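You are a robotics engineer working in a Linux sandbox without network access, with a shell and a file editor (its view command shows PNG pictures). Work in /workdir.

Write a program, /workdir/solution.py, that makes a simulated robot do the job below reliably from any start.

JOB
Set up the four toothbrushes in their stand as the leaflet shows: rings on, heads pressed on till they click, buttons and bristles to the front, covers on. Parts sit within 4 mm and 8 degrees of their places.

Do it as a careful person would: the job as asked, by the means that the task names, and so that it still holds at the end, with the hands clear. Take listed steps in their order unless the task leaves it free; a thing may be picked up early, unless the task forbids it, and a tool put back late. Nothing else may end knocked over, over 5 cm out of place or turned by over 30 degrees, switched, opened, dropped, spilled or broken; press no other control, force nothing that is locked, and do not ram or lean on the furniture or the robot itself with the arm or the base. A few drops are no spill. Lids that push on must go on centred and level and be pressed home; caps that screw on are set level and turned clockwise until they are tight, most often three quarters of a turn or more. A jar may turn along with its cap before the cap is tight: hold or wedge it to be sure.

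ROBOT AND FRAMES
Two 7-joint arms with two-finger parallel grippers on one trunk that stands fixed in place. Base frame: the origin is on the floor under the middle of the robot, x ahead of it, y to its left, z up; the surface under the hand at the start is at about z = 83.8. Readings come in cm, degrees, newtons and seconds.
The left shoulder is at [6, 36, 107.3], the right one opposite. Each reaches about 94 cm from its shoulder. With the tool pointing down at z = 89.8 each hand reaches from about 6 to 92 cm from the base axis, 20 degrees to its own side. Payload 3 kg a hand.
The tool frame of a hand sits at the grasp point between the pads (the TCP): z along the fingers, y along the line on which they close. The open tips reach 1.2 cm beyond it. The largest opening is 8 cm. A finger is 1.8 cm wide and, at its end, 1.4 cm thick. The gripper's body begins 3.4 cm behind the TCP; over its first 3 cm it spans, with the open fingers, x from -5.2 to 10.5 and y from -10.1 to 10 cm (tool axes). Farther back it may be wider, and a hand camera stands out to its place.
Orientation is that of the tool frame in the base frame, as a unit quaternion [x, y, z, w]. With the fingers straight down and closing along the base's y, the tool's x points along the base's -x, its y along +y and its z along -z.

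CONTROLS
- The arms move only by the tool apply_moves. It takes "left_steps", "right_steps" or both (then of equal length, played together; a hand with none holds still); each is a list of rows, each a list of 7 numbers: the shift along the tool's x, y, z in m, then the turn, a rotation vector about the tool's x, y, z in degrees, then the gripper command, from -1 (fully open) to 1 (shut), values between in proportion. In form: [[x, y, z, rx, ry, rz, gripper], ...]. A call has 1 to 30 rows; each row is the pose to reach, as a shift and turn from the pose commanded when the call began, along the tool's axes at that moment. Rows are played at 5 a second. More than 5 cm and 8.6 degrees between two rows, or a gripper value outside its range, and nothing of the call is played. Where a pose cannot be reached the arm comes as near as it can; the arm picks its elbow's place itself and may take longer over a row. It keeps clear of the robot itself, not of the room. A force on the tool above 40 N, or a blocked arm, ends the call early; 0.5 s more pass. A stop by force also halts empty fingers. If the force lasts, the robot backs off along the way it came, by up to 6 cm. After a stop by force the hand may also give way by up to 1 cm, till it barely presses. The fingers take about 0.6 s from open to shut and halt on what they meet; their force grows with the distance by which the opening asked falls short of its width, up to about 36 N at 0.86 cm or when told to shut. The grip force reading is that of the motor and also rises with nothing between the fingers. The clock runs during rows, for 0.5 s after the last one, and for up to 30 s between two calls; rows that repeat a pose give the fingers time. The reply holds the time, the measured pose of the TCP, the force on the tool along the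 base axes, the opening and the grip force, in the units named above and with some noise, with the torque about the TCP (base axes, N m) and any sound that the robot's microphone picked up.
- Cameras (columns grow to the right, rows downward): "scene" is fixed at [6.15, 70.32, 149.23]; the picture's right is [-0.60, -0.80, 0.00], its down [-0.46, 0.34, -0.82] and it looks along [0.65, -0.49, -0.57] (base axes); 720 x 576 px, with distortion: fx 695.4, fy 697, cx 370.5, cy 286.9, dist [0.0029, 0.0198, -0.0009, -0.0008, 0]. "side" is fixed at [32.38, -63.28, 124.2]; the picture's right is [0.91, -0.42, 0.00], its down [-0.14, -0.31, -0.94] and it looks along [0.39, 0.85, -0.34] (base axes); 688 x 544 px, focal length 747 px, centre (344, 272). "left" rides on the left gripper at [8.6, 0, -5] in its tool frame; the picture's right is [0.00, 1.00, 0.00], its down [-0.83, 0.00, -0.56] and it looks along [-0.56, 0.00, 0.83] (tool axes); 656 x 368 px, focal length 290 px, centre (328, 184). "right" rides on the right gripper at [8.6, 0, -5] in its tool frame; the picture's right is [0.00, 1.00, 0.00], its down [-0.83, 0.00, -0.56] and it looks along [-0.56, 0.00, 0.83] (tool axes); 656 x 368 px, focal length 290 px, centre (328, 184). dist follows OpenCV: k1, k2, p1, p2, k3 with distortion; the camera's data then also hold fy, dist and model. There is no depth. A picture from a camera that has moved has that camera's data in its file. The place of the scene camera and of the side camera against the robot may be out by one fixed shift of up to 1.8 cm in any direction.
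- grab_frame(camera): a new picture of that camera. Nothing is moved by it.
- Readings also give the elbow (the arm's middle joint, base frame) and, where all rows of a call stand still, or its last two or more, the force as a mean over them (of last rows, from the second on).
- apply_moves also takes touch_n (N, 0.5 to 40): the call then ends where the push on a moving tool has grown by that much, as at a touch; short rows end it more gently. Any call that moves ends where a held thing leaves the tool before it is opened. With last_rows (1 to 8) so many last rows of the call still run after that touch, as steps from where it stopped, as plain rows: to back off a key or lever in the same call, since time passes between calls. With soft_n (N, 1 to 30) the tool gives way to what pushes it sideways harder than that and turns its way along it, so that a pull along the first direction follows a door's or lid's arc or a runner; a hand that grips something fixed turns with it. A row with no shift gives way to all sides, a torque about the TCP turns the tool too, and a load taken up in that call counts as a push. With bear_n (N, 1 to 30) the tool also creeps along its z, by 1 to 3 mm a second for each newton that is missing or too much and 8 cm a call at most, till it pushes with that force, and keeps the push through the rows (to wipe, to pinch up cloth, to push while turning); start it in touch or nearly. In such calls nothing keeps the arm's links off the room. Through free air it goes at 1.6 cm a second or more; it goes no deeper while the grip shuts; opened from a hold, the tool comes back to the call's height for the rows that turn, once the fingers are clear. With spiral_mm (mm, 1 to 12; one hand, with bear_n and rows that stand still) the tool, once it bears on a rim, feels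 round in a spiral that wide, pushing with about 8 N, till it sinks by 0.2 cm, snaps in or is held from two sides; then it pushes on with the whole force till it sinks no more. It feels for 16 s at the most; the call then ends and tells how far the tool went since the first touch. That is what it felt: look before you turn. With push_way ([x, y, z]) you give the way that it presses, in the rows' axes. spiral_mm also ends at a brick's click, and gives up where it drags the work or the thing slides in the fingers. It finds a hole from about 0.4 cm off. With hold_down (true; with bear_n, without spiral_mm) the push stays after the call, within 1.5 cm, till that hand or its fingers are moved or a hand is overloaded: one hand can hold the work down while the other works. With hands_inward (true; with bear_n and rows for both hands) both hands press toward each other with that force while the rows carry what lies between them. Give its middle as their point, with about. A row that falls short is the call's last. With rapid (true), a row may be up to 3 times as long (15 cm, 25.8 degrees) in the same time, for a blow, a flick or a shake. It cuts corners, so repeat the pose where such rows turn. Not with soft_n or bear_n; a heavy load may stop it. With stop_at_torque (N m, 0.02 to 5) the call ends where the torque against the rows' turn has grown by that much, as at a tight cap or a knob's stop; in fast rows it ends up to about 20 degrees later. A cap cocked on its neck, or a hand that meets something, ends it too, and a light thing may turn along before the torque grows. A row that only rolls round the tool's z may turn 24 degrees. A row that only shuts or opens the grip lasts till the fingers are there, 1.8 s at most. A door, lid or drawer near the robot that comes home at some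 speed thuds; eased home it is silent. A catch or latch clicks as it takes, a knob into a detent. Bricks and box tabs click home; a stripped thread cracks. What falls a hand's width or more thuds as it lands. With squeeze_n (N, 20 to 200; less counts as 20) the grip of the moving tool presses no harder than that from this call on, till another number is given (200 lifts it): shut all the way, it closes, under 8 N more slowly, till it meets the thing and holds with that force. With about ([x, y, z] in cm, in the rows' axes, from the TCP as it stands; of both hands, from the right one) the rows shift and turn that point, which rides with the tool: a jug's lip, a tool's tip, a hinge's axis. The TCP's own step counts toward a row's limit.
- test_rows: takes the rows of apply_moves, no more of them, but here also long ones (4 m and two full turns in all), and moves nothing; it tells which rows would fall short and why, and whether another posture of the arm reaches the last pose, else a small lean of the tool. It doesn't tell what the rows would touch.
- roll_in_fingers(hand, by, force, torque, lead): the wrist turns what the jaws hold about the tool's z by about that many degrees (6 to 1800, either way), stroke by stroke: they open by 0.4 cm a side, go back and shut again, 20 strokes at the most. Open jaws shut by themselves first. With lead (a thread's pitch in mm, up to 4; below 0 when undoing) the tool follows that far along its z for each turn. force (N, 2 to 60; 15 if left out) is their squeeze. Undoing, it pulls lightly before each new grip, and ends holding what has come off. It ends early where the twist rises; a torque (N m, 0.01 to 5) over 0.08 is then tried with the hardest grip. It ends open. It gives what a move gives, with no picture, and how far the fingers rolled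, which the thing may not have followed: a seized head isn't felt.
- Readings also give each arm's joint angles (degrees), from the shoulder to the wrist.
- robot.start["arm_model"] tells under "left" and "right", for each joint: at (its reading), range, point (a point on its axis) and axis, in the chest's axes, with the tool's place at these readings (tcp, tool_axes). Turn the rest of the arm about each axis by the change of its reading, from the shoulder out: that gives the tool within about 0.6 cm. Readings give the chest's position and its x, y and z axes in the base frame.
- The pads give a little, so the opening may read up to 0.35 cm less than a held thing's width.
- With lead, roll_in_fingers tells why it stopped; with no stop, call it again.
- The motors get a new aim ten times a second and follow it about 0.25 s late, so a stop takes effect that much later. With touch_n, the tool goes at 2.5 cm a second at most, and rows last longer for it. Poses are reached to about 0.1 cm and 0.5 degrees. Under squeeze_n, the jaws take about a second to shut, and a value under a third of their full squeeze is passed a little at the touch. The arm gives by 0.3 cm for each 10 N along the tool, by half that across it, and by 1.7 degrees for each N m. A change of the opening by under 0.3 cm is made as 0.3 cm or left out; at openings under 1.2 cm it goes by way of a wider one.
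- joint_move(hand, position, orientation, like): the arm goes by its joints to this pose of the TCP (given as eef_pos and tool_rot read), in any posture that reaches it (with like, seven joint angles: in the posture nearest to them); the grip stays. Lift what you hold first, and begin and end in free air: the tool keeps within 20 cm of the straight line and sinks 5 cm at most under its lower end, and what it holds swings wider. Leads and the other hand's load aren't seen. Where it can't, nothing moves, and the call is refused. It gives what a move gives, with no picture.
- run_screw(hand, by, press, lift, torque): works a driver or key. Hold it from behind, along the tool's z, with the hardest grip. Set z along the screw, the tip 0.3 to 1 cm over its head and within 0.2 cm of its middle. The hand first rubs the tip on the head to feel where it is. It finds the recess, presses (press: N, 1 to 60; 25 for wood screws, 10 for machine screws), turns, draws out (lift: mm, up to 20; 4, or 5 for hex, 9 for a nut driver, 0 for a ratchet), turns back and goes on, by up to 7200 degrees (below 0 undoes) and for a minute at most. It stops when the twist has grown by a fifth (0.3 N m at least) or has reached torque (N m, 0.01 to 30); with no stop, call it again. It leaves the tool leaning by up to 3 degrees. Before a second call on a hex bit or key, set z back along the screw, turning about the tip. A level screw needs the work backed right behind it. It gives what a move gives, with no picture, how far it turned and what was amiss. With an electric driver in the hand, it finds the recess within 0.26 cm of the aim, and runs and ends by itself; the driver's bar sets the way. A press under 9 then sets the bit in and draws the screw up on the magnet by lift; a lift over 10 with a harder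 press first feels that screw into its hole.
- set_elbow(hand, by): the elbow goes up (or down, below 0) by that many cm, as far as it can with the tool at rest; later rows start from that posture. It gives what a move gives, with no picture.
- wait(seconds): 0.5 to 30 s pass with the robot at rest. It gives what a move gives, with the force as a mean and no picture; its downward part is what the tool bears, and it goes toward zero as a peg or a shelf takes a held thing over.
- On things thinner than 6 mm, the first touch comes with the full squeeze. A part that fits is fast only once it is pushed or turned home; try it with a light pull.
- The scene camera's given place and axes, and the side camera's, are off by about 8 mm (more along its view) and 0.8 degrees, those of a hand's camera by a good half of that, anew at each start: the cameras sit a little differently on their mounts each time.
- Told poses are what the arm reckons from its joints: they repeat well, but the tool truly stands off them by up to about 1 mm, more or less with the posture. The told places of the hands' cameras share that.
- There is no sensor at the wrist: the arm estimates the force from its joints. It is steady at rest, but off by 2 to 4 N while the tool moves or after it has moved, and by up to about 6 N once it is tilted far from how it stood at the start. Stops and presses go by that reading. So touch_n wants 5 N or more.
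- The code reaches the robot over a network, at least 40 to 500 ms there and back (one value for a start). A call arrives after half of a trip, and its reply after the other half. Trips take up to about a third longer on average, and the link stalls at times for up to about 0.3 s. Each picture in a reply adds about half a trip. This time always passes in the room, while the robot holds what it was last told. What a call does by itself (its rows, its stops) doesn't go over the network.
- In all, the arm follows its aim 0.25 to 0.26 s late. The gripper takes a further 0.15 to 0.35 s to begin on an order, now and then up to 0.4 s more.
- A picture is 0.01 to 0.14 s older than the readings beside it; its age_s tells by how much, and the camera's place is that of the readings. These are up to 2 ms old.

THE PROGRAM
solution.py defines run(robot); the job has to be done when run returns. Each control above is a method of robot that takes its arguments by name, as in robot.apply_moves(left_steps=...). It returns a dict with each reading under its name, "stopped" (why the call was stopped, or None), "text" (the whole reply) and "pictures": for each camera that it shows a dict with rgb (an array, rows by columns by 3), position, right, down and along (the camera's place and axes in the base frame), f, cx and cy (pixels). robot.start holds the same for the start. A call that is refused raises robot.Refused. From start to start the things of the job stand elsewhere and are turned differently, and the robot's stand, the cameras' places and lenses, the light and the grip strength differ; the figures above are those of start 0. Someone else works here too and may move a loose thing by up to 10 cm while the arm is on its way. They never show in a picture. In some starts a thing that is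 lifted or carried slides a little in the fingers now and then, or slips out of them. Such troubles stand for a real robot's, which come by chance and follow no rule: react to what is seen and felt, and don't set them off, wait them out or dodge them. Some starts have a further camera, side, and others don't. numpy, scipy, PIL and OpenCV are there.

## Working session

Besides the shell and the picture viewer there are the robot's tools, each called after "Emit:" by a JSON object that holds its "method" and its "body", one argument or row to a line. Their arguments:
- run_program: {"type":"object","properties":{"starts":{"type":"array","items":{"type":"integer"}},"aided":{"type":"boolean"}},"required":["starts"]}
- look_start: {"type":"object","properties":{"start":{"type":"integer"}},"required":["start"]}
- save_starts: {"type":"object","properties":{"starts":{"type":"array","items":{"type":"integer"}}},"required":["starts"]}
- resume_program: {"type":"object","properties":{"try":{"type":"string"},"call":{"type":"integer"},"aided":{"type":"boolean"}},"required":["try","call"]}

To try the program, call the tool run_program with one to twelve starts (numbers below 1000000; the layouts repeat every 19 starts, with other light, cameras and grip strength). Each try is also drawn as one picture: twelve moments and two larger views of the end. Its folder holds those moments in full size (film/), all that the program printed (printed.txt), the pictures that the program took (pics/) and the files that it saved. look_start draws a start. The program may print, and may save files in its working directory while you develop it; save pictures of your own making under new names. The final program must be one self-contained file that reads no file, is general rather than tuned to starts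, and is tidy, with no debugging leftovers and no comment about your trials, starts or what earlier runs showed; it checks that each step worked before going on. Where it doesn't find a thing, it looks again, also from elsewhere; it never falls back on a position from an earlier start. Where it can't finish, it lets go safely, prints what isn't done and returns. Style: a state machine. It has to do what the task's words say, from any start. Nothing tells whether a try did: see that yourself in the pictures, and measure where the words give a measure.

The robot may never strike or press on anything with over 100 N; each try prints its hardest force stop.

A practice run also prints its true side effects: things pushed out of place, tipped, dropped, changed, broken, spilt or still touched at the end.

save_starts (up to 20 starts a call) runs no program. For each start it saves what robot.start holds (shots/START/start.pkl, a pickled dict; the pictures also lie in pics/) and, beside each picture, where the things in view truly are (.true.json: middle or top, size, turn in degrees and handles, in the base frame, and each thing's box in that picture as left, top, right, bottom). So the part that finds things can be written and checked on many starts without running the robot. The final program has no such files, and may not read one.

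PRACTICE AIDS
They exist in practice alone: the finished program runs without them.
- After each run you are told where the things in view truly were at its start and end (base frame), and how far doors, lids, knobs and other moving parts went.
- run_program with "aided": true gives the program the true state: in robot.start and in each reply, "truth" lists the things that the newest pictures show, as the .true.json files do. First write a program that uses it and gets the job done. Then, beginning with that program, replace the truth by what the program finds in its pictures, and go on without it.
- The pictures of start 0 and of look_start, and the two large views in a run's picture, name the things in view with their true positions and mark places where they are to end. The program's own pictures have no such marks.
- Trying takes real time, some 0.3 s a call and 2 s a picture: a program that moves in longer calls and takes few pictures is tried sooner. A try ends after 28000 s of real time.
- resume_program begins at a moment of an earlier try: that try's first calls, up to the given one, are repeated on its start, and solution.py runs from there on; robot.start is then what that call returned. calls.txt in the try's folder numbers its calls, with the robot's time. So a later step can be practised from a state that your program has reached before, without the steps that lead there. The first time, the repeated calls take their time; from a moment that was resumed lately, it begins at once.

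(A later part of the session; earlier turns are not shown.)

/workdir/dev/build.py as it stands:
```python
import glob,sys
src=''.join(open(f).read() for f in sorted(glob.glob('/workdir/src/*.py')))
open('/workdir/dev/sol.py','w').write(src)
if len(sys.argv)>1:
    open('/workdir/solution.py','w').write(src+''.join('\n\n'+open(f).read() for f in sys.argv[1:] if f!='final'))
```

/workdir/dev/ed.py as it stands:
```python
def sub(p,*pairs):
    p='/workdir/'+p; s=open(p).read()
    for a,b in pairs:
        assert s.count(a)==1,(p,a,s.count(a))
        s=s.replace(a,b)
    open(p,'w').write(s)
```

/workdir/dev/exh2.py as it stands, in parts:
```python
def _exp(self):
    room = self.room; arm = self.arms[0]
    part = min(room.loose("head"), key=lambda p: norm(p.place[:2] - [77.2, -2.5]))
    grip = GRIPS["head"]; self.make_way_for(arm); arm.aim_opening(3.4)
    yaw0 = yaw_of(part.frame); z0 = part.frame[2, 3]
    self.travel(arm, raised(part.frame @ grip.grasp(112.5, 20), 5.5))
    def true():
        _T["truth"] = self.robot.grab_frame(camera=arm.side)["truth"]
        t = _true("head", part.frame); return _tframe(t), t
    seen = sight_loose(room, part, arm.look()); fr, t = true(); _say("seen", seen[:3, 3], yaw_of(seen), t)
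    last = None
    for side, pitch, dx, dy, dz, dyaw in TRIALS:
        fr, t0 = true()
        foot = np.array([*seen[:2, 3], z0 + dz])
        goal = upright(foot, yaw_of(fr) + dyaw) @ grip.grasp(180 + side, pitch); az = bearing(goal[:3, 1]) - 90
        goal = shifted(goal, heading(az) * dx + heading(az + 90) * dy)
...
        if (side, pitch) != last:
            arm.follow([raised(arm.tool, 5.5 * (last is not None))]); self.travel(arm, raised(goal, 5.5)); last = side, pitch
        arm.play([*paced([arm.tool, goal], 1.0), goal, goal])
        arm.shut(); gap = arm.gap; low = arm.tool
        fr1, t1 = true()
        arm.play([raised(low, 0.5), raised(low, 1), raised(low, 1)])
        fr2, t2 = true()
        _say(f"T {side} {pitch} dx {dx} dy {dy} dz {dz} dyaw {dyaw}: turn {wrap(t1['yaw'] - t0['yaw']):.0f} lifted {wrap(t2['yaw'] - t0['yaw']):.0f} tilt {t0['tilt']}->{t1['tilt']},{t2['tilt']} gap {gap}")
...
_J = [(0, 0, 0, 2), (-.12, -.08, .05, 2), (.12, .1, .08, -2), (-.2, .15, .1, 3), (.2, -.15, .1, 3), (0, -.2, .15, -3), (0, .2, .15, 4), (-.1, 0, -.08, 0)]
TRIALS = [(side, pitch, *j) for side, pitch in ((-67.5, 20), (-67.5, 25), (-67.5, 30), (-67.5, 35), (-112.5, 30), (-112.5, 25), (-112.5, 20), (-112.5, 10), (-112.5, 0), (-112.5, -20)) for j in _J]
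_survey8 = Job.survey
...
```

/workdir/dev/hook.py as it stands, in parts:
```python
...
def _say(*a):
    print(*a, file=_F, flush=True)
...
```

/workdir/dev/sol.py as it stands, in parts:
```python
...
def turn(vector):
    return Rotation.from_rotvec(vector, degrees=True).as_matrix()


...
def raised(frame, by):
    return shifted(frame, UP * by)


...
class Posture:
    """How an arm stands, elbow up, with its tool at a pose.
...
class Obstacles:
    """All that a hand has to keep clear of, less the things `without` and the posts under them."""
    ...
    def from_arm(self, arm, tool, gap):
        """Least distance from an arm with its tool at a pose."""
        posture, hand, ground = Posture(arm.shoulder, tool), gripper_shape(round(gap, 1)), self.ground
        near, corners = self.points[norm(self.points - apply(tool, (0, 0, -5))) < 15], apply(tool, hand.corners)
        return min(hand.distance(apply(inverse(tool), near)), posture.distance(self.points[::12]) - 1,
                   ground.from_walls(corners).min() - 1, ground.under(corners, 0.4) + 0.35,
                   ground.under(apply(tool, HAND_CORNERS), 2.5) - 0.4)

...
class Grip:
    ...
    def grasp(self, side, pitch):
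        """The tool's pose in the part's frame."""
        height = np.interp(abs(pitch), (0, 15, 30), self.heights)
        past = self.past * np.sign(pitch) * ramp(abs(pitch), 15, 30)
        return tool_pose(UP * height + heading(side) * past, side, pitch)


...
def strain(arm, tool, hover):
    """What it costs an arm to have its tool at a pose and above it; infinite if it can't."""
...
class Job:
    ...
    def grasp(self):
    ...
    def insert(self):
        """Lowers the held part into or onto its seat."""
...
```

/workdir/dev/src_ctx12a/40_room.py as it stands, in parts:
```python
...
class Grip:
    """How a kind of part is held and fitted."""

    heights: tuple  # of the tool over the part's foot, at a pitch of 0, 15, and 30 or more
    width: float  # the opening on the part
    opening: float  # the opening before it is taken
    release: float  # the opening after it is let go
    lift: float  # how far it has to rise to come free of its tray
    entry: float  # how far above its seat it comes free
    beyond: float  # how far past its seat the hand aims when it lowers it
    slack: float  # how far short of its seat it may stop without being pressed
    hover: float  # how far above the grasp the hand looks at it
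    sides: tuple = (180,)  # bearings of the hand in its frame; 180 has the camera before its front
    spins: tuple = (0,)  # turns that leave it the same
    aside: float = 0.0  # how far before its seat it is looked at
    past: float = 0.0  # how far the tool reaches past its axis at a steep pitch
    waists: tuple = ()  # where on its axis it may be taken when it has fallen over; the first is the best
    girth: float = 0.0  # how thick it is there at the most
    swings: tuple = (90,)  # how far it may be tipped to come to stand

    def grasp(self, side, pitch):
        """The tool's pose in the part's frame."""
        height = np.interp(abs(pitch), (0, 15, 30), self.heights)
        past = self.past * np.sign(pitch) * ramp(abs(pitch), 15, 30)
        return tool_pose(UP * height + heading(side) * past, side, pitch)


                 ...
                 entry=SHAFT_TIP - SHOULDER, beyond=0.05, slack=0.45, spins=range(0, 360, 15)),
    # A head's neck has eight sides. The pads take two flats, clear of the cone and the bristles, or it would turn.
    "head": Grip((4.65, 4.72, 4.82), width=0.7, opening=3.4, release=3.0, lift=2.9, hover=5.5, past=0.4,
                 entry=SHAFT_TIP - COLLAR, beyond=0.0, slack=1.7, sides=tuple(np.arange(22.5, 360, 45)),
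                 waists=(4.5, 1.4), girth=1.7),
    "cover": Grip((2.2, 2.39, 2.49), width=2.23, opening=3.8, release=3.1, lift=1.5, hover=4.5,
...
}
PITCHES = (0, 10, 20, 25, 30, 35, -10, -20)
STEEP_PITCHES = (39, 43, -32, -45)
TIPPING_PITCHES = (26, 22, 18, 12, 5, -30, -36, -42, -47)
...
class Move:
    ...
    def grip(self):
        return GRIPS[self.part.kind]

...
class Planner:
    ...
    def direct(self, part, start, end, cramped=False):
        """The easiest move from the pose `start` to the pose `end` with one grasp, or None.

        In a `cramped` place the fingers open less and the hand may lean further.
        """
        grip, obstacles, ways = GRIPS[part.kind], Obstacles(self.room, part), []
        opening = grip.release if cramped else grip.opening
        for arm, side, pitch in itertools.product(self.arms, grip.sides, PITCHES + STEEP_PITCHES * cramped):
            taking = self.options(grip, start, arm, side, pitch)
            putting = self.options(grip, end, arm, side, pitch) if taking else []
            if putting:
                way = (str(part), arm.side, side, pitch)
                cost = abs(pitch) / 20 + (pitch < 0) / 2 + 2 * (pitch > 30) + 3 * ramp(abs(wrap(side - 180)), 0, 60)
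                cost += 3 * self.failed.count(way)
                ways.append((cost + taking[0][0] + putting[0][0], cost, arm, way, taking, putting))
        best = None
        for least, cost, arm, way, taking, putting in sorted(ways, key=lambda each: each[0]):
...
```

Emit:
{"method": "run_program", "body": {
  "starts": [122],
  "aided": true
}}

```text
start 122: the program ran to its end; ended at 144 s after 97 calls; force stops 0; side effects: none; picture: runs/046_start122/film.png
truly, at the start (base frame, cm): toothbrush stand middle [73.4, 16.2, 85.6], turned -69.0 degrees; teal toothbrush handle middle [77.0, 39.7, 92.0], turned -95.0 degrees; yellow marker ring middle [68.7, 47.1, 85.0], turned -95.0 degrees; blue brush cover middle [68.3, -3.1, 85.8], turned -86.0 degrees; black toothbrush handle middle [78.2, 52.8, 92.0], turned -95.0 degrees; red marker ring middle [67.4, 34.0, 85.0], turned -95.0 degrees; blue brush cover middle [68.7, -9.7, 85.8], turned -86.0 degrees; pink toothbrush handle middle [76.4, 33.1, 92.0], turned -95.0 degrees; green marker ring middle [69.3, 53.7, 85.0], turned -95.0 degrees; blue brush cover middle [69.2, -16.3, 85.8], turned -86.0 degrees; purple toothbrush handle middle [77.6, 46.2, 92.0], turned -95.0 degrees; orange marker ring middle [68.0, 40.5, 85.0], turned -95.0 degrees; blue brush cover middle [69.7, -22.9, 85.8], turned -86.0 degrees; white brush head middle [77.2, -2.5, 88.2], turned -86.0 degrees; white brush head middle [77.7, -9.1, 88.2], turned -46.0 degrees; white brush head middle [78.1, -15.6, 88.2], turned -116.0 degrees
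truly, at the end (base frame, cm): toothbrush stand middle [73.4, 16.2, 85.6], turned -69.0 degrees; teal toothbrush handle middle [77.0, 39.7, 92.0], turned -95.0 degrees; yellow marker ring middle [68.7, 47.1, 85.0], turned -95.0 degrees; blue brush cover middle [68.3, -3.2, 85.8], turned -86.0 degrees; black toothbrush handle middle [78.2, 52.8, 92.0], turned -95.0 degrees; red marker ring middle [67.4, 34.0, 85.0], turned -95.0 degrees; blue brush cover middle [68.7, -9.8, 85.8], turned -86.0 degrees; pink toothbrush handle middle [76.4, 33.1, 92.0], turned -95.0 degrees; green marker ring middle [69.3, 53.7, 85.0], turned -95.0 degrees; blue brush cover middle [69.2, -16.3, 85.8], turned -86.0 degrees; purple toothbrush handle middle [77.6, 46.2, 92.0], turned -95.0 degrees; orange marker ring middle [68.0, 40.5, 85.0], turned -95.0 degrees; blue brush cover middle [69.6, -22.9, 85.8], turned -86.0 degrees; white brush head middle [77.2, -2.6, 88.2], turned -86.0 degrees; white brush head middle [77.7, -9.3, 88.2], turned -48.0 degrees; white brush head middle [78.1, -15.7, 88.2], turned -116.0 degrees
Not done: the handle of brush 1 from the left isn't fitted.
Not done: the handle of brush 2 from the left isn't fitted.
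Not done: the handle of brush 3 from the left isn't fitted.
Not done: the handle of brush 4 from the left isn't fitted.
Not done: the ring of brush 1 from the left isn't fitted.
Not done: the ring of brush 2 from the left isn't fitted.
Not done: the ring of brush 3 from the left isn't fitted.
Not done: the ring of brush 4 from the left isn't fitted.
Not done: the head of brush 1 from the left isn't fitted.
Not done: the head of brush 2 from the left isn't fitted.
Not done: the head of brush 3 from the left isn't fitted.
Not done: the head of brush 4 from the left isn't fitted.
Not done: the cover of brush 1 from the left isn't fitted.
Not done: the cover of brush 2 from the left isn't fitted.
Not done: the cover of brush 3 from the left isn't fitted.
Not done: the cover of brush 4 from the left isn't fitted.
```

```bash
cd /workdir; grep -E "^(T|skip|ERR|seen)" runs/046_start122/dev.txt | cut -c1-160
```

```text
seen [77.7  -9.14 84.53] -134.56225760037577 {'name': 'white brush head', 'centre': [77.7, -9.1, 88.2], 'size': [1.8, 1.9, 7.2], 'yaw': -46.0, 'tilt': 0, 'foot_
T -112.5 30 dx 0 dy 0 dz 0 dyaw 2: turn 12 lifted 12 tilt 0->2,2 gap 0.69
skip -112.5 30
skip -112.5 30
skip -112.5 30
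skip -112.5 30
skip -112.5 30
skip -112.5 30
skip -112.5 30
skip -112.5 20
skip -112.5 20
skip -112.5 20
skip -112.5 20
skip -112.5 20
skip -112.5 20
skip -112.5 20
skip -112.5 20
skip -112.5 35
skip -112.5 35
skip -112.5 35
skip -112.5 35
skip -112.5 35
skip -112.5 35
skip -112.5 35
skip -112.5 35
T -67.5 30 dx 0 dy 0 dz 0 dyaw 2: turn -1 lifted -1 tilt 0->1,1 gap 0.69
skip -67.5 30
skip -67.5 30
skip -67.5 30
skip -67.5 30
skip -67.5 30
skip -67.5 30
skip -67.5 30
skip -67.5 35
skip -67.5 35
skip -67.5 35
skip -67.5 35
skip -67.5 35
skip -67.5 35
skip -67.5 35
skip -67.5 35
```

```bash
cd /workdir; export OMP_NUM_THREADS=1; python3 - <<'E'
import sys; sys.path.insert(0,'dev')
from ed import sub
sub('dev/exh2.py',('[77.66, -9.07]','[77.2, -2.5]'),('grip.grasp(67.5, 30), 5.5))','grip.grasp(112.5, 20), 5.5))'),
('''        if strain(arm, goal, 5.5) == np.inf or Obstacles(room, part).from_arm(arm, goal, 3.4) < 0.1:
            _say("skip", side, pitch); continue''','''        if not Posture(arm.shoulder, raised(goal, 5.5)).possible or Obstacles(room, part).from_arm(arm, goal, 3.4) < -0.1:
            _say("skip", side, pitch, strain(arm, goal, 5.5), Obstacles(room, part).from_arm(arm, goal, 3.4)); continue'''),
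('((-112.5, 30), (-112.5, 20), (-112.5, 35), (-67.5, 30), (-67.5, 35))','((-67.5, 20), (-67.5, 25), (-67.5, 30), (-67.5, 35), (-112.5, 30), (-112.5, 25), (-112.5, 20), (-112.5, 10), (-112.5, 0), (-112.5, -20))'))
E
python3 dev/build.py dev/hook.py dev/exh2.py
```

```text
(no output)
```

Emit:
{"method": "run_program", "body": {
  "starts": [122],
  "aided": true
}}

```text
start 122: the program ran to its end; ended at 445 s after 384 calls; force stops 0; side effects: none; picture: runs/047_start122/film.png
truly, at the start (base frame, cm): toothbrush stand middle [73.4, 16.2, 85.6], turned -69.0 degrees; teal toothbrush handle middle [77.0, 39.7, 92.0], turned -95.0 degrees; yellow marker ring middle [68.7, 47.1, 85.0], turned -95.0 degrees; blue brush cover middle [68.3, -3.1, 85.8], turned -86.0 degrees; black toothbrush handle middle [78.2, 52.8, 92.0], turned -95.0 degrees; red marker ring middle [67.4, 34.0, 85.0], turned -95.0 degrees; blue brush cover middle [68.7, -9.7, 85.8], turned -86.0 degrees; pink toothbrush handle middle [76.4, 33.1, 92.0], turned -95.0 degrees; green marker ring middle [69.3, 53.7, 85.0], turned -95.0 degrees; blue brush cover middle [69.2, -16.3, 85.8], turned -86.0 degrees; purple toothbrush handle middle [77.6, 46.2, 92.0], turned -95.0 degrees; orange marker ring middle [68.0, 40.5, 85.0], turned -95.0 degrees; blue brush cover middle [69.7, -22.9, 85.8], turned -86.0 degrees; white brush head middle [77.2, -2.5, 88.2], turned -86.0 degrees; white brush head middle [77.7, -9.1, 88.2], turned -46.0 degrees; white brush head middle [78.1, -15.6, 88.2], turned -116.0 degrees
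truly, at the end (base frame, cm): toothbrush stand middle [73.4, 16.2, 85.6], turned -69.0 degrees; teal toothbrush handle middle [77.0, 39.7, 92.0], turned -95.0 degrees; yellow marker ring middle [68.7, 47.1, 85.0], turned -95.0 degrees; blue brush cover middle [68.1, -3.2, 85.8], turned -85.0 degrees; black toothbrush handle middle [78.2, 52.8, 92.0], turned -95.0 degrees; red marker ring middle [67.4, 34.0, 85.0], turned -95.0 degrees; blue brush cover middle [68.5, -9.8, 85.8], turned -85.0 degrees; pink toothbrush handle middle [76.4, 33.1, 92.0], turned -95.0 degrees; green marker ring middle [69.3, 53.7, 85.0], turned -95.0 degrees; blue brush cover middle [69.1, -16.3, 85.8], turned -86.0 degrees; purple toothbrush handle middle [77.6, 46.2, 92.0], turned -95.0 degrees; orange marker ring middle [68.0, 40.5, 85.0], turned -95.0 degrees; blue brush cover middle [69.6, -22.9, 85.8], turned -86.0 degrees; white brush head middle [77.0, -2.5, 88.2], turned -99.0 degrees; white brush head middle [77.5, -9.2, 88.2], turned -46.0 degrees; white brush head middle [78.0, -15.6, 88.2], turned -116.0 degrees
Not done: the handle of brush 1 from the left isn't fitted.
Not done: the handle of brush 2 from the left isn't fitted.
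Not done: the handle of brush 3 from the left isn't fitted.
Not done: the handle of brush 4 from the left isn't fitted.
Not done: the ring of brush 1 from the left isn't fitted.
Not done: the ring of brush 2 from the left isn't fitted.
Not done: the ring of brush 3 from the left isn't fitted.
Not done: the ring of brush 4 from the left isn't fitted.
Not done: the head of brush 1 from the left isn't fitted.
Not done: the head of brush 2 from the left isn't fitted.
Not done: the head of brush 3 from the left isn't fitted.
Not done: the head of brush 4 from the left isn't fitted.
Not done: the cover of brush 1 from the left isn't fitted.
Not done: the cover of brush 2 from the left isn't fitted.
Not done: the cover of brush 3 from the left isn't fitted.
Not done: the cover of brush 4 from the left isn't fitted.
```

```bash
cd /workdir; grep -E "^(T|skip|ERR|seen)" runs/047_start122/dev.txt | cut -c1-110
```

```text
seen [77.24 -2.48 84.57] -175.03506536844608 {'name': 'white brush head', 'centre': [77.2, -2.5, 88.2], 'size'
T -67.5 20 dx 0 dy 0 dz 0 dyaw 2: turn 1 lifted 1 tilt 0->2,2 gap 0.69
T -67.5 20 dx -0.12 dy -0.08 dz 0.05 dyaw 2: turn 2 lifted 2 tilt 0->3,3 gap 0.74
T -67.5 20 dx 0.12 dy 0.1 dz 0.08 dyaw -2: turn -5 lifted -5 tilt 0->3,3 gap 0.74
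T -67.5 20 dx -0.2 dy 0.15 dz 0.1 dyaw 3: turn 2 lifted 2 tilt 0->3,3 gap 0.76
T -67.5 20 dx 0.2 dy -0.15 dz 0.1 dyaw 3: turn 3 lifted 2 tilt 0->2,3 gap 0.74
T -67.5 20 dx 0 dy -0.2 dz 0.15 dyaw -3: turn 3 lifted 3 tilt 0->3,3 gap 0.76
T -67.5 20 dx 0 dy 0.2 dz 0.15 dyaw 4: turn 3 lifted 3 tilt 0->3,3 gap 0.76
T -67.5 20 dx -0.1 dy 0 dz -0.08 dyaw 0: turn 0 lifted 0 tilt 0->1,1 gap 0.69
T -67.5 25 dx 0 dy 0 dz 0 dyaw 2: turn 0 lifted 0 tilt 0->1,2 gap 0.71
T -67.5 25 dx -0.12 dy -0.08 dz 0.05 dyaw 2: turn 3 lifted 3 tilt 0->2,2 gap 0.74
T -67.5 25 dx 0.12 dy 0.1 dz 0.08 dyaw -2: turn -3 lifted -3 tilt 0->2,2 gap 0.74
T -67.5 25 dx -0.2 dy 0.15 dz 0.1 dyaw 3: turn 2 lifted 2 tilt 0->4,4 gap 0.74
T -67.5 25 dx 0.2 dy -0.15 dz 0.1 dyaw 3: turn 5 lifted 3 tilt 0->1,2 gap 0.76
T -67.5 25 dx 0 dy -0.2 dz 0.15 dyaw -3: turn -3 lifted -3 tilt 0->3,3 gap 0.76
T -67.5 25 dx 0 dy 0.2 dz 0.15 dyaw 4: turn 3 lifted 3 tilt 0->3,3 gap 0.76
T -67.5 25 dx -0.1 dy 0 dz -0.08 dyaw 0: turn 2 lifted 2 tilt 0->1,1 gap 0.74
T -67.5 30 dx 0 dy 0 dz 0 dyaw 2: turn 0 lifted 0 tilt 1->1,1 gap 0.74
T -67.5 30 dx -0.12 dy -0.08 dz 0.05 dyaw 2: turn 2 lifted 2 tilt 0->4,4 gap 0.71
T -67.5 30 dx 0.12 dy 0.1 dz 0.08 dyaw -2: turn 1 lifted 1 tilt 0->3,3 gap 0.74
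T -67.5 30 dx -0.2 dy 0.15 dz 0.1 dyaw 3: turn 1 lifted 1 tilt 0->4,4 gap 0.74
T -67.5 30 dx 0.2 dy -0.15 dz 0.1 dyaw 3: turn 3 lifted 2 tilt 4->1,2 gap 0.74
T -67.5 30 dx 0 dy -0.2 dz 0.15 dyaw -3: turn -14 lifted -14 tilt 0->4,4 gap 0.69
T -67.5 30 dx 0 dy 0.2 dz 0.15 dyaw 4: turn 6 lifted 6 tilt 0->4,3 gap 0.74
T -67.5 30 dx -0.1 dy 0 dz -0.08 dyaw 0: turn -3 lifted -3 tilt 0->2,2 gap 0.74
skip -67.5 35 0.2943077821303899 -0.14795338447493123
skip -67.5 35 0.2948990865577902 -0.12125880079398499
T -67.5 35 dx 0.12 dy 0.1 dz 0.08 dyaw -2: turn -1 lifted -1 tilt 0->3,3 gap 0.71
T -67.5 35 dx -0.2 dy 0.15 dz 0.1 dyaw 3: turn -4 lifted -4 tilt 0->4,4 gap 0.71
T -67.5 35 dx 0.2 dy -0.15 dz 0.1 dyaw 3: turn -2 lifted -2 tilt 0->1,1 gap 0.69
T -67.5 35 dx 0 dy -0.2 dz 0.15 dyaw -3: turn -10 lifted -10 tilt 0->3,3 gap 0.69
T -67.5 35 dx 0 dy 0.2 dz 0.15 dyaw 4: turn 5 lifted 5 tilt 0->3,3 gap 0.71
skip -67.5 35 0.27733618154950634 -0.23140571227343987
T -112.5 30 dx 0 dy 0 dz 0 dyaw 2: turn 14 lifted 14 tilt 0->3,3 gap 0.69
skip -112.5 30 inf 0.16015436451813514
skip -112.5 30 inf -0.24827143538979612
skip -112.5 30 inf 0.09600521903789172
skip -112.5 30 inf 0.523051628349279
skip -112.5 30 inf -0.27259059677803066
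skip -112.5 30 inf 0.3111670449676751
skip -112.5 30 inf -0.1129636417744706
skip -112.5 25 inf 0.21847220310561966
skip -112.5 25 inf 0.19133805179728824
skip -112.5 25 inf -0.2150846129333246
skip -112.5 25 inf 0.1266639865724386
skip -112.5 25 inf 0.5537103958838401
skip -112.5 25 inf -0.23892788921870078
skip -112.5 25 inf 0.34129155380007603
skip -112.5 25 inf -0.0807587685680744
skip -112.5 20 inf 0.3142410372401514
skip -112.5 20 inf 0.28710688593182
skip -112.5 20 inf -0.113163911034448
skip -112.5 20 inf 0.22082072937531905
skip -112.5 20 inf 0.6478671386867205
skip -112.5 20 inf -0.13554568723880323
skip -112.5 20 inf 0.4338075242152968
skip -112.5 20 inf 0.018146249713467455
skip -112.5 10 inf 0.7767073996552654
skip -112.5 10 inf 0.749573248346934
skip -112.5 10 inf 0.37900973489048795
skip -112.5 10 inf 0.6755023252661374
skip -112.5 10 inf 1.1025487345775389
skip -112.5 10 inf 0.3636855221642037
skip -112.5 10 inf 0.8805658531631195
skip -112.5 10 inf 0.4957572015707399
skip -112.5 0 inf 1.5581108569848112
skip -112.5 0 inf 1.5309767056764798
skip -112.5 0 inf 1.21060792188905
skip -112.5 0 inf 1.4437522995081338
skip -112.5 0 inf 1.8707987088195352
skip -112.5 0 inf 1.207208478076339
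skip -112.5 0 inf 1.507895488224463
skip -112.5 0 inf 1.302749621712934
T -112.5 -20 dx 0 dy 0 dz 0 dyaw 2: turn 3 lifted 3 tilt 0->1,1 gap 0.67
skip -112.5 -20 inf 0.07406937573247241
skip -112.5 -20 inf 0.09537792968571068
skip -112.5 -20 inf 0.07420255676538812
skip -112.5 -20 inf 0.06153401659113911
skip -112.5 -20 inf 0.2582569605627185
skip -112.5 -20 inf 0.09910889253485244
skip -112.5 -20 inf -0.056682625164886424
```

```bash
cd /workdir; export OMP_NUM_THREADS=1
cat dev/t10.py; cat dev/reg.py | head -20; grep -h "^== call" runs/0[234]*/dev.txt | grep -v FALLEN | sed -E 's/.* (handle|ring|head|cover) at .* pitch (-?[0-9]+) .*/\1 \2/' | sort | uniq -c | tr '\n' ';'
```

```text
"""heads only, no routes: t10.py run-globs"""
import sys; sys.path.insert(0,'/workdir/dev')
from t5 import *
seen=set()
for name,D in runs(sys.argv[1:]):
    n=int(name.split('start')[1])%19
    if n in seen: continue
    seen.add(n); R=mkroom(D); A=[FA('left'),FA('right')]; out=[]
    for kind in ('handle','ring'):
        for s in range(4):
            p=next(p for p in R.loose(kind) if p.colour==R.colours[kind][s]); p.frame=R.seat(kind,s); p.slot=s
    while R.open_steps()[0][0]=='head' and len(out)<12:
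        m=Planner(R,A,[]).next_move('head',[sl for k,sl in R.open_steps() if k=='head'])
        if not m: out.append('NONE'); break
        m.part.frame=m.target; m.part.slot=None if m.relay else m.slot
        out.append(f"{'R' if m.relay else m.slot}{m.arm.side[0]} {wrap(m.way[2]-180):.0f}/{m.way[3]:.0f} c{m.cost:.0f}")
    print(n,' | '.join(out),flush=True)
"""re-run the close sightings of logged runs: reg.py KINDS run-globs"""
import sys; sys.path.insert(0,'/workdir/dev')
from rv import *
def runs(globs):
    for g in globs:
        for f in sorted(glob.glob(f'/workdir/runs/{g}*/log.pkl')):
            D=pickle.load(open(f,'rb')); D['cam']={}
            for s,(e,gn) in D['cams'].items(): c=D['cam'][s]=Camera(); c.error=e; c.gain=gn
            yield f.split('/')[-2],D
def terr(l,th,frame):
    c=[t for t in l['truth'] if th.kind in t['name'] and (th.kind not in('handle','ring') or th.colour in t['name'])]
    mid=apply(frame,[0,0,th.shape.middle[2]]); c=[t for t in c if norm(mid-t['centre'])<2]
    return (mid-c[0]['centre'], wrap(yaw_of(frame)-c[0]['yaw']+90,{'cover':90,'ring':1e-3}.get(th.kind,360))) if c else (np.full(3,np.nan),np.nan)
if __name__=='__main__':
    kinds=sys.argv[1].split(','); S={}
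    for name,D in runs(sys.argv[2:]):
        for i,l in enumerate(D['log']):
            if l['state'] not in('approach','align','verify'): continue
            R,a,v=state(D,i)
            if l['state']=='align':
      2 cover -10;     32 cover 0;     42 cover 10;     53 cover 20;     28 cover 25;     46 cover 30;      9 cover 35;     85 handle 0;     55 handle 10;     26 handle 20;     29 handle 25;     42 handle 30;      1 head -20;     11 head 0;     43 head 10;     69 head 20;     54 head 25;     70 head 30;     14 head 35;     84 ring 0;     61 ring 10;     44 ring 20;     15 ring 25;      4 ring 30;
```

```bash
cd /workdir; export OMP_NUM_THREADS=1; cp -r src dev/src_ctx12b; python3 dev/build.py; (timeout 500 python3 dev/t10.py '02[78]*' '03[29]*' '045*' > /tmp/before.txt 2>&1 &) ; sleep 5; python3 - <<'E'
import sys; sys.path.insert(0,'dev')
from ed import sub
sub('src/40_room.py',
('''    spins: tuple = (0,)  # turns that leave it the same
''','''    poor_sides: tuple = ()  # further bearings, only good enough to get it out of a cramped place
    spins: tuple = (0,)  # turns that leave it the same
'''),
('''    # A head's neck has eight sides. The pads take two flats, clear of the cone and the bristles, or it would turn.
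''','''    # A head's neck has eight sides. The pads take two flats, clear of the cone and the bristles, or it would turn.
    # Only from the front is there room to spare between the fingers and the bristles.
'''),
('''sides=tuple(np.arange(22.5, 360, 45)),
                 waists=(4.5, 1.4), girth=1.7),''','''sides=(157.5, 202.5),
                 poor_sides=(22.5, 67.5, 112.5, 247.5, 292.5, 337.5), waists=(4.5, 1.4), girth=1.7),'''),
('''PITCHES = (0, 10, 20, 25, 30, 35, -10, -20)
STEEP_PITCHES = (39, 43, -32, -45)''','''PITCHES = (0, 10, 20, 25, 30, 35, -10)
STEEP_PITCHES = (39, 43, -20, -32, -45)'''),
('''        for arm, side, pitch in itertools.product(self.arms, grip.sides, PITCHES + STEEP_PITCHES * cramped):
''','''        sides, pitches = (*grip.sides, *grip.poor_sides * cramped), PITCHES + STEEP_PITCHES * cramped
        for arm, side, pitch in itertools.product(self.arms, sides, pitches):
'''))
E
python3 dev/build.py; timeout 540 python3 dev/t10.py '02[78]*' '03[29]*' '045*' > /tmp/after.txt 2>&1; echo BEFORE; sort -n /tmp/before.txt; echo AFTER; sort -n /tmp/after.txt
```

```text
BEFORE
0 0l -22/10 c5 | 1l 22/30 c4 | 2l 22/10 c3 | 3r 22/25 c4
1 0r 22/30 c6 | 1r 22/30 c5 | 2r 22/30 c4 | 3r 22/25 c4
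2 Rr -22/25 c7 | Rr 22/20 c9 | Rr -22/20 c7 | 2l -68/30 c7 | 3l -68/20 c6 | 1l -22/25 c4 | 0l -22/10 c3
3 1r 22/35 c7 | 2r 22/30 c4 | 0l -22/30 c3 | 3r 22/20 c3
4 1r 22/20 c4 | 0r -22/30 c6 | 2r 22/20 c3 | 3r -22/0 c5
5 3l 22/30 c5 | 2l -22/20 c4 | 0l 22/20 c4 | Rl -22/10 c7 | 1l -22/0 c4
6 Rr -22/30 c9 | 1r 22/30 c5 | 2r 22/30 c4 | 3r 22/20 c3 | 0l -22/20 c3
7 0l -22/25 c4 | 1r 22/30 c4 | 2r 22/25 c3 | 3r 22/20 c3
8 1r 22/30 c5 | 0l -68/10 c6 | 2r 22/30 c4 | 3r 22/25 c4
9 3r -22/35 c9 | 2r -22/30 c4 | 1r -22/20 c3 | 0r -22/10 c3
10 0l -68/10 c8 | 1l -68/25 c7 | 2r 22/30 c5 | 3r 22/25 c4
11 3r 68/30 c8 | 0l -22/10 c4 | 2l 68/10 c7 | 1l 68/25 c8
12 Rr 22/20 c6 | 2l -68/10 c7 | 1l -22/30 c5 | 3l 22/30 c4 | 0l -22/0 c3
13 1r 22/30 c5 | 0l -22/20 c5 | 2r 22/30 c4 | 3r 22/20 c3
14 Rr 68/35 c14 | Rr 22/25 c9 | Rr -22/20 c7 | 2l -68/30 c8 | 3l 22/25 c5 | 1l -22/20 c3 | 0l 22/0 c6
17 Rr 68/30 c11 | 1r 22/35 c8 | 0l 68/10 c7 | 2r 22/30 c5 | 3r 22/30 c4
18 Rr -22/10 c8 | 1r 22/35 c8 | 2r 22/30 c6 | 3r 22/30 c5 | 0l -22/25 c3
AFTER
0 0l -22/10 c5 | 1l 22/30 c4 | 2l 22/10 c3 | 3r 22/25 c4
1 0r 22/30 c6 | 1r 22/30 c5 | 2r 22/30 c4 | 3r 22/25 c4
2 Rr -22/25 c7 | Rr 22/20 c9 | Rr 22/20 c7 | Rr -22/20 c8 | Rr 22/25 c10 | 2l -22/30 c5 | Rl -22/10 c11 | 3l 22/30 c5 | 1l -22/30 c4 | 0l -22/10 c3
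3 1r 22/35 c7 | 2r 22/30 c4 | 0l -22/30 c3 | 3r 22/20 c3
4 1r 22/20 c4 | 0r -22/30 c6 | 2r 22/20 c3 | 3r -22/0 c5
5 3l 22/30 c5 | 2l -22/20 c4 | 0l 22/20 c4 | Rl -22/10 c7 | 1l -22/0 c4
6 Rr -22/30 c9 | 1r 22/30 c5 | 2r 22/30 c4 | 3r 22/20 c3 | 0l -22/20 c3
7 0l -22/25 c4 | 1r 22/30 c4 | 2r 22/25 c3 | 3r 22/20 c3
8 1r 22/30 c5 | Rr -22/10 c8 | 2r 22/30 c4 | 3r 22/30 c4 | 0l -22/10 c3
9 3r -22/35 c9 | 2r -22/30 c4 | 1r -22/20 c3 | 0r -22/10 c3
10 Rr 22/10 c8 | 1r 22/35 c8 | 0l 22/0 c5 | 2r 22/30 c5 | 3r 22/25 c4
11 0l 22/35 c8 | 1l 22/25 c4 | 2l -22/0 c4 | 3r 22/35 c8
12 Rr 22/20 c5 | Rr -22/10 c8 | 3l -22/30 c5 | 0l -22/10 c4 | 1l 22/10 c4 | 2l 22/0 c4
13 1r 22/30 c5 | 0l -22/20 c5 | 2r 22/30 c4 | 3r 22/20 c3
14 Rr 68/39 c14 | Rr 22/20 c9 | Rr 22/25 c8 | 3r 22/35 c8 | 0l 22/25 c3 | 1l 22/20 c4 | NONE
17 Rr 68/30 c11 | 1r 22/35 c8 | Rr 22/20 c9 | 2l 22/30 c4 | 3r 22/30 c4 | 0l -22/10 c3
18 Rr -22/10 c8 | 1r 22/35 c8 | 2r 22/30 c6 | 3r 22/30 c5 | 0l -22/25 c3
```

```bash
cd /workdir && ls dev && diff -r src dev/src_ctx12b
```

```text
__pycache__
at.py
at2.py
bt.py
build.py
cal0.py
cal00.py
cal005.pkl
cams0.pkl
colstat.py
dims.py
drop1.py
drop2.py
drop3.py
drops.txt
drops3.txt
ed.py
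exam.py
exh.py
exh2.py
fallback_030.py
fallback_043.py
fp.py
fpos.py
gm.py
heads.pkl
hg.py
hook.py
judge.py
lean.py
lg.sh
lh.py
lib0.py
lib1.py
miss.py
mont.py
pix.pkl
pix.py
pr.sh
prep.pkl
prep.py
reg.py
resume.txt
rv.py
sol.py
src_ctx10a
src_ctx10b
src_ctx11a
src_ctx12a
src_ctx12b
src_ctx3
src_ctx4
src_ctx6a
src_ctx7a
src_ctx8a
src_ctx9a
stat.py
sv.py
t1.py
t10.py
t11.py
t2.py
t3.py
t4.py
t5.py
t6.py
t7.py
t8.py
t9.py
truth.py
truth.txt
try_cal.py
un.py
util.py
verbose.py
wrongyaw.py
wy.py
zv.py
diff -r src/40_room.py dev/src_ctx12b/40_room.py
283d282
<     poor_sides: tuple = ()  # further bearings, only good enough to get it out of a cramped place
305d303
<     # Only from the front is there room to spare between the fingers and the bristles.
307,308c305,306
<                  entry=SHAFT_TIP - COLLAR, beyond=0.0, slack=1.7, sides=(157.5, 202.5),
<                  poor_sides=(22.5, 67.5, 112.5, 247.5, 292.5, 337.5), waists=(4.5, 1.4), girth=1.7),
---
>                  entry=SHAFT_TIP - COLLAR, beyond=0.0, slack=1.7, sides=tuple(np.arange(22.5, 360, 45)),
>                  waists=(4.5, 1.4), girth=1.7),
313,314c311,312
< PITCHES = (0, 10, 20, 25, 30, 35, -10)
< STEEP_PITCHES = (39, 43, -20, -32, -45)
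---
> PITCHES = (0, 10, 20, 25, 30, 35, -10, -20)
> STEEP_PITCHES = (39, 43, -32, -45)
423,424c421
<         sides, pitches = (*grip.sides, *grip.poor_sides * cramped), PITCHES + STEEP_PITCHES * cramped
<         for arm, side, pitch in itertools.product(self.arms, sides, pitches):
---
>         for arm, side, pitch in itertools.product(self.arms, grip.sides, PITCHES + STEEP_PITCHES * cramped):
```

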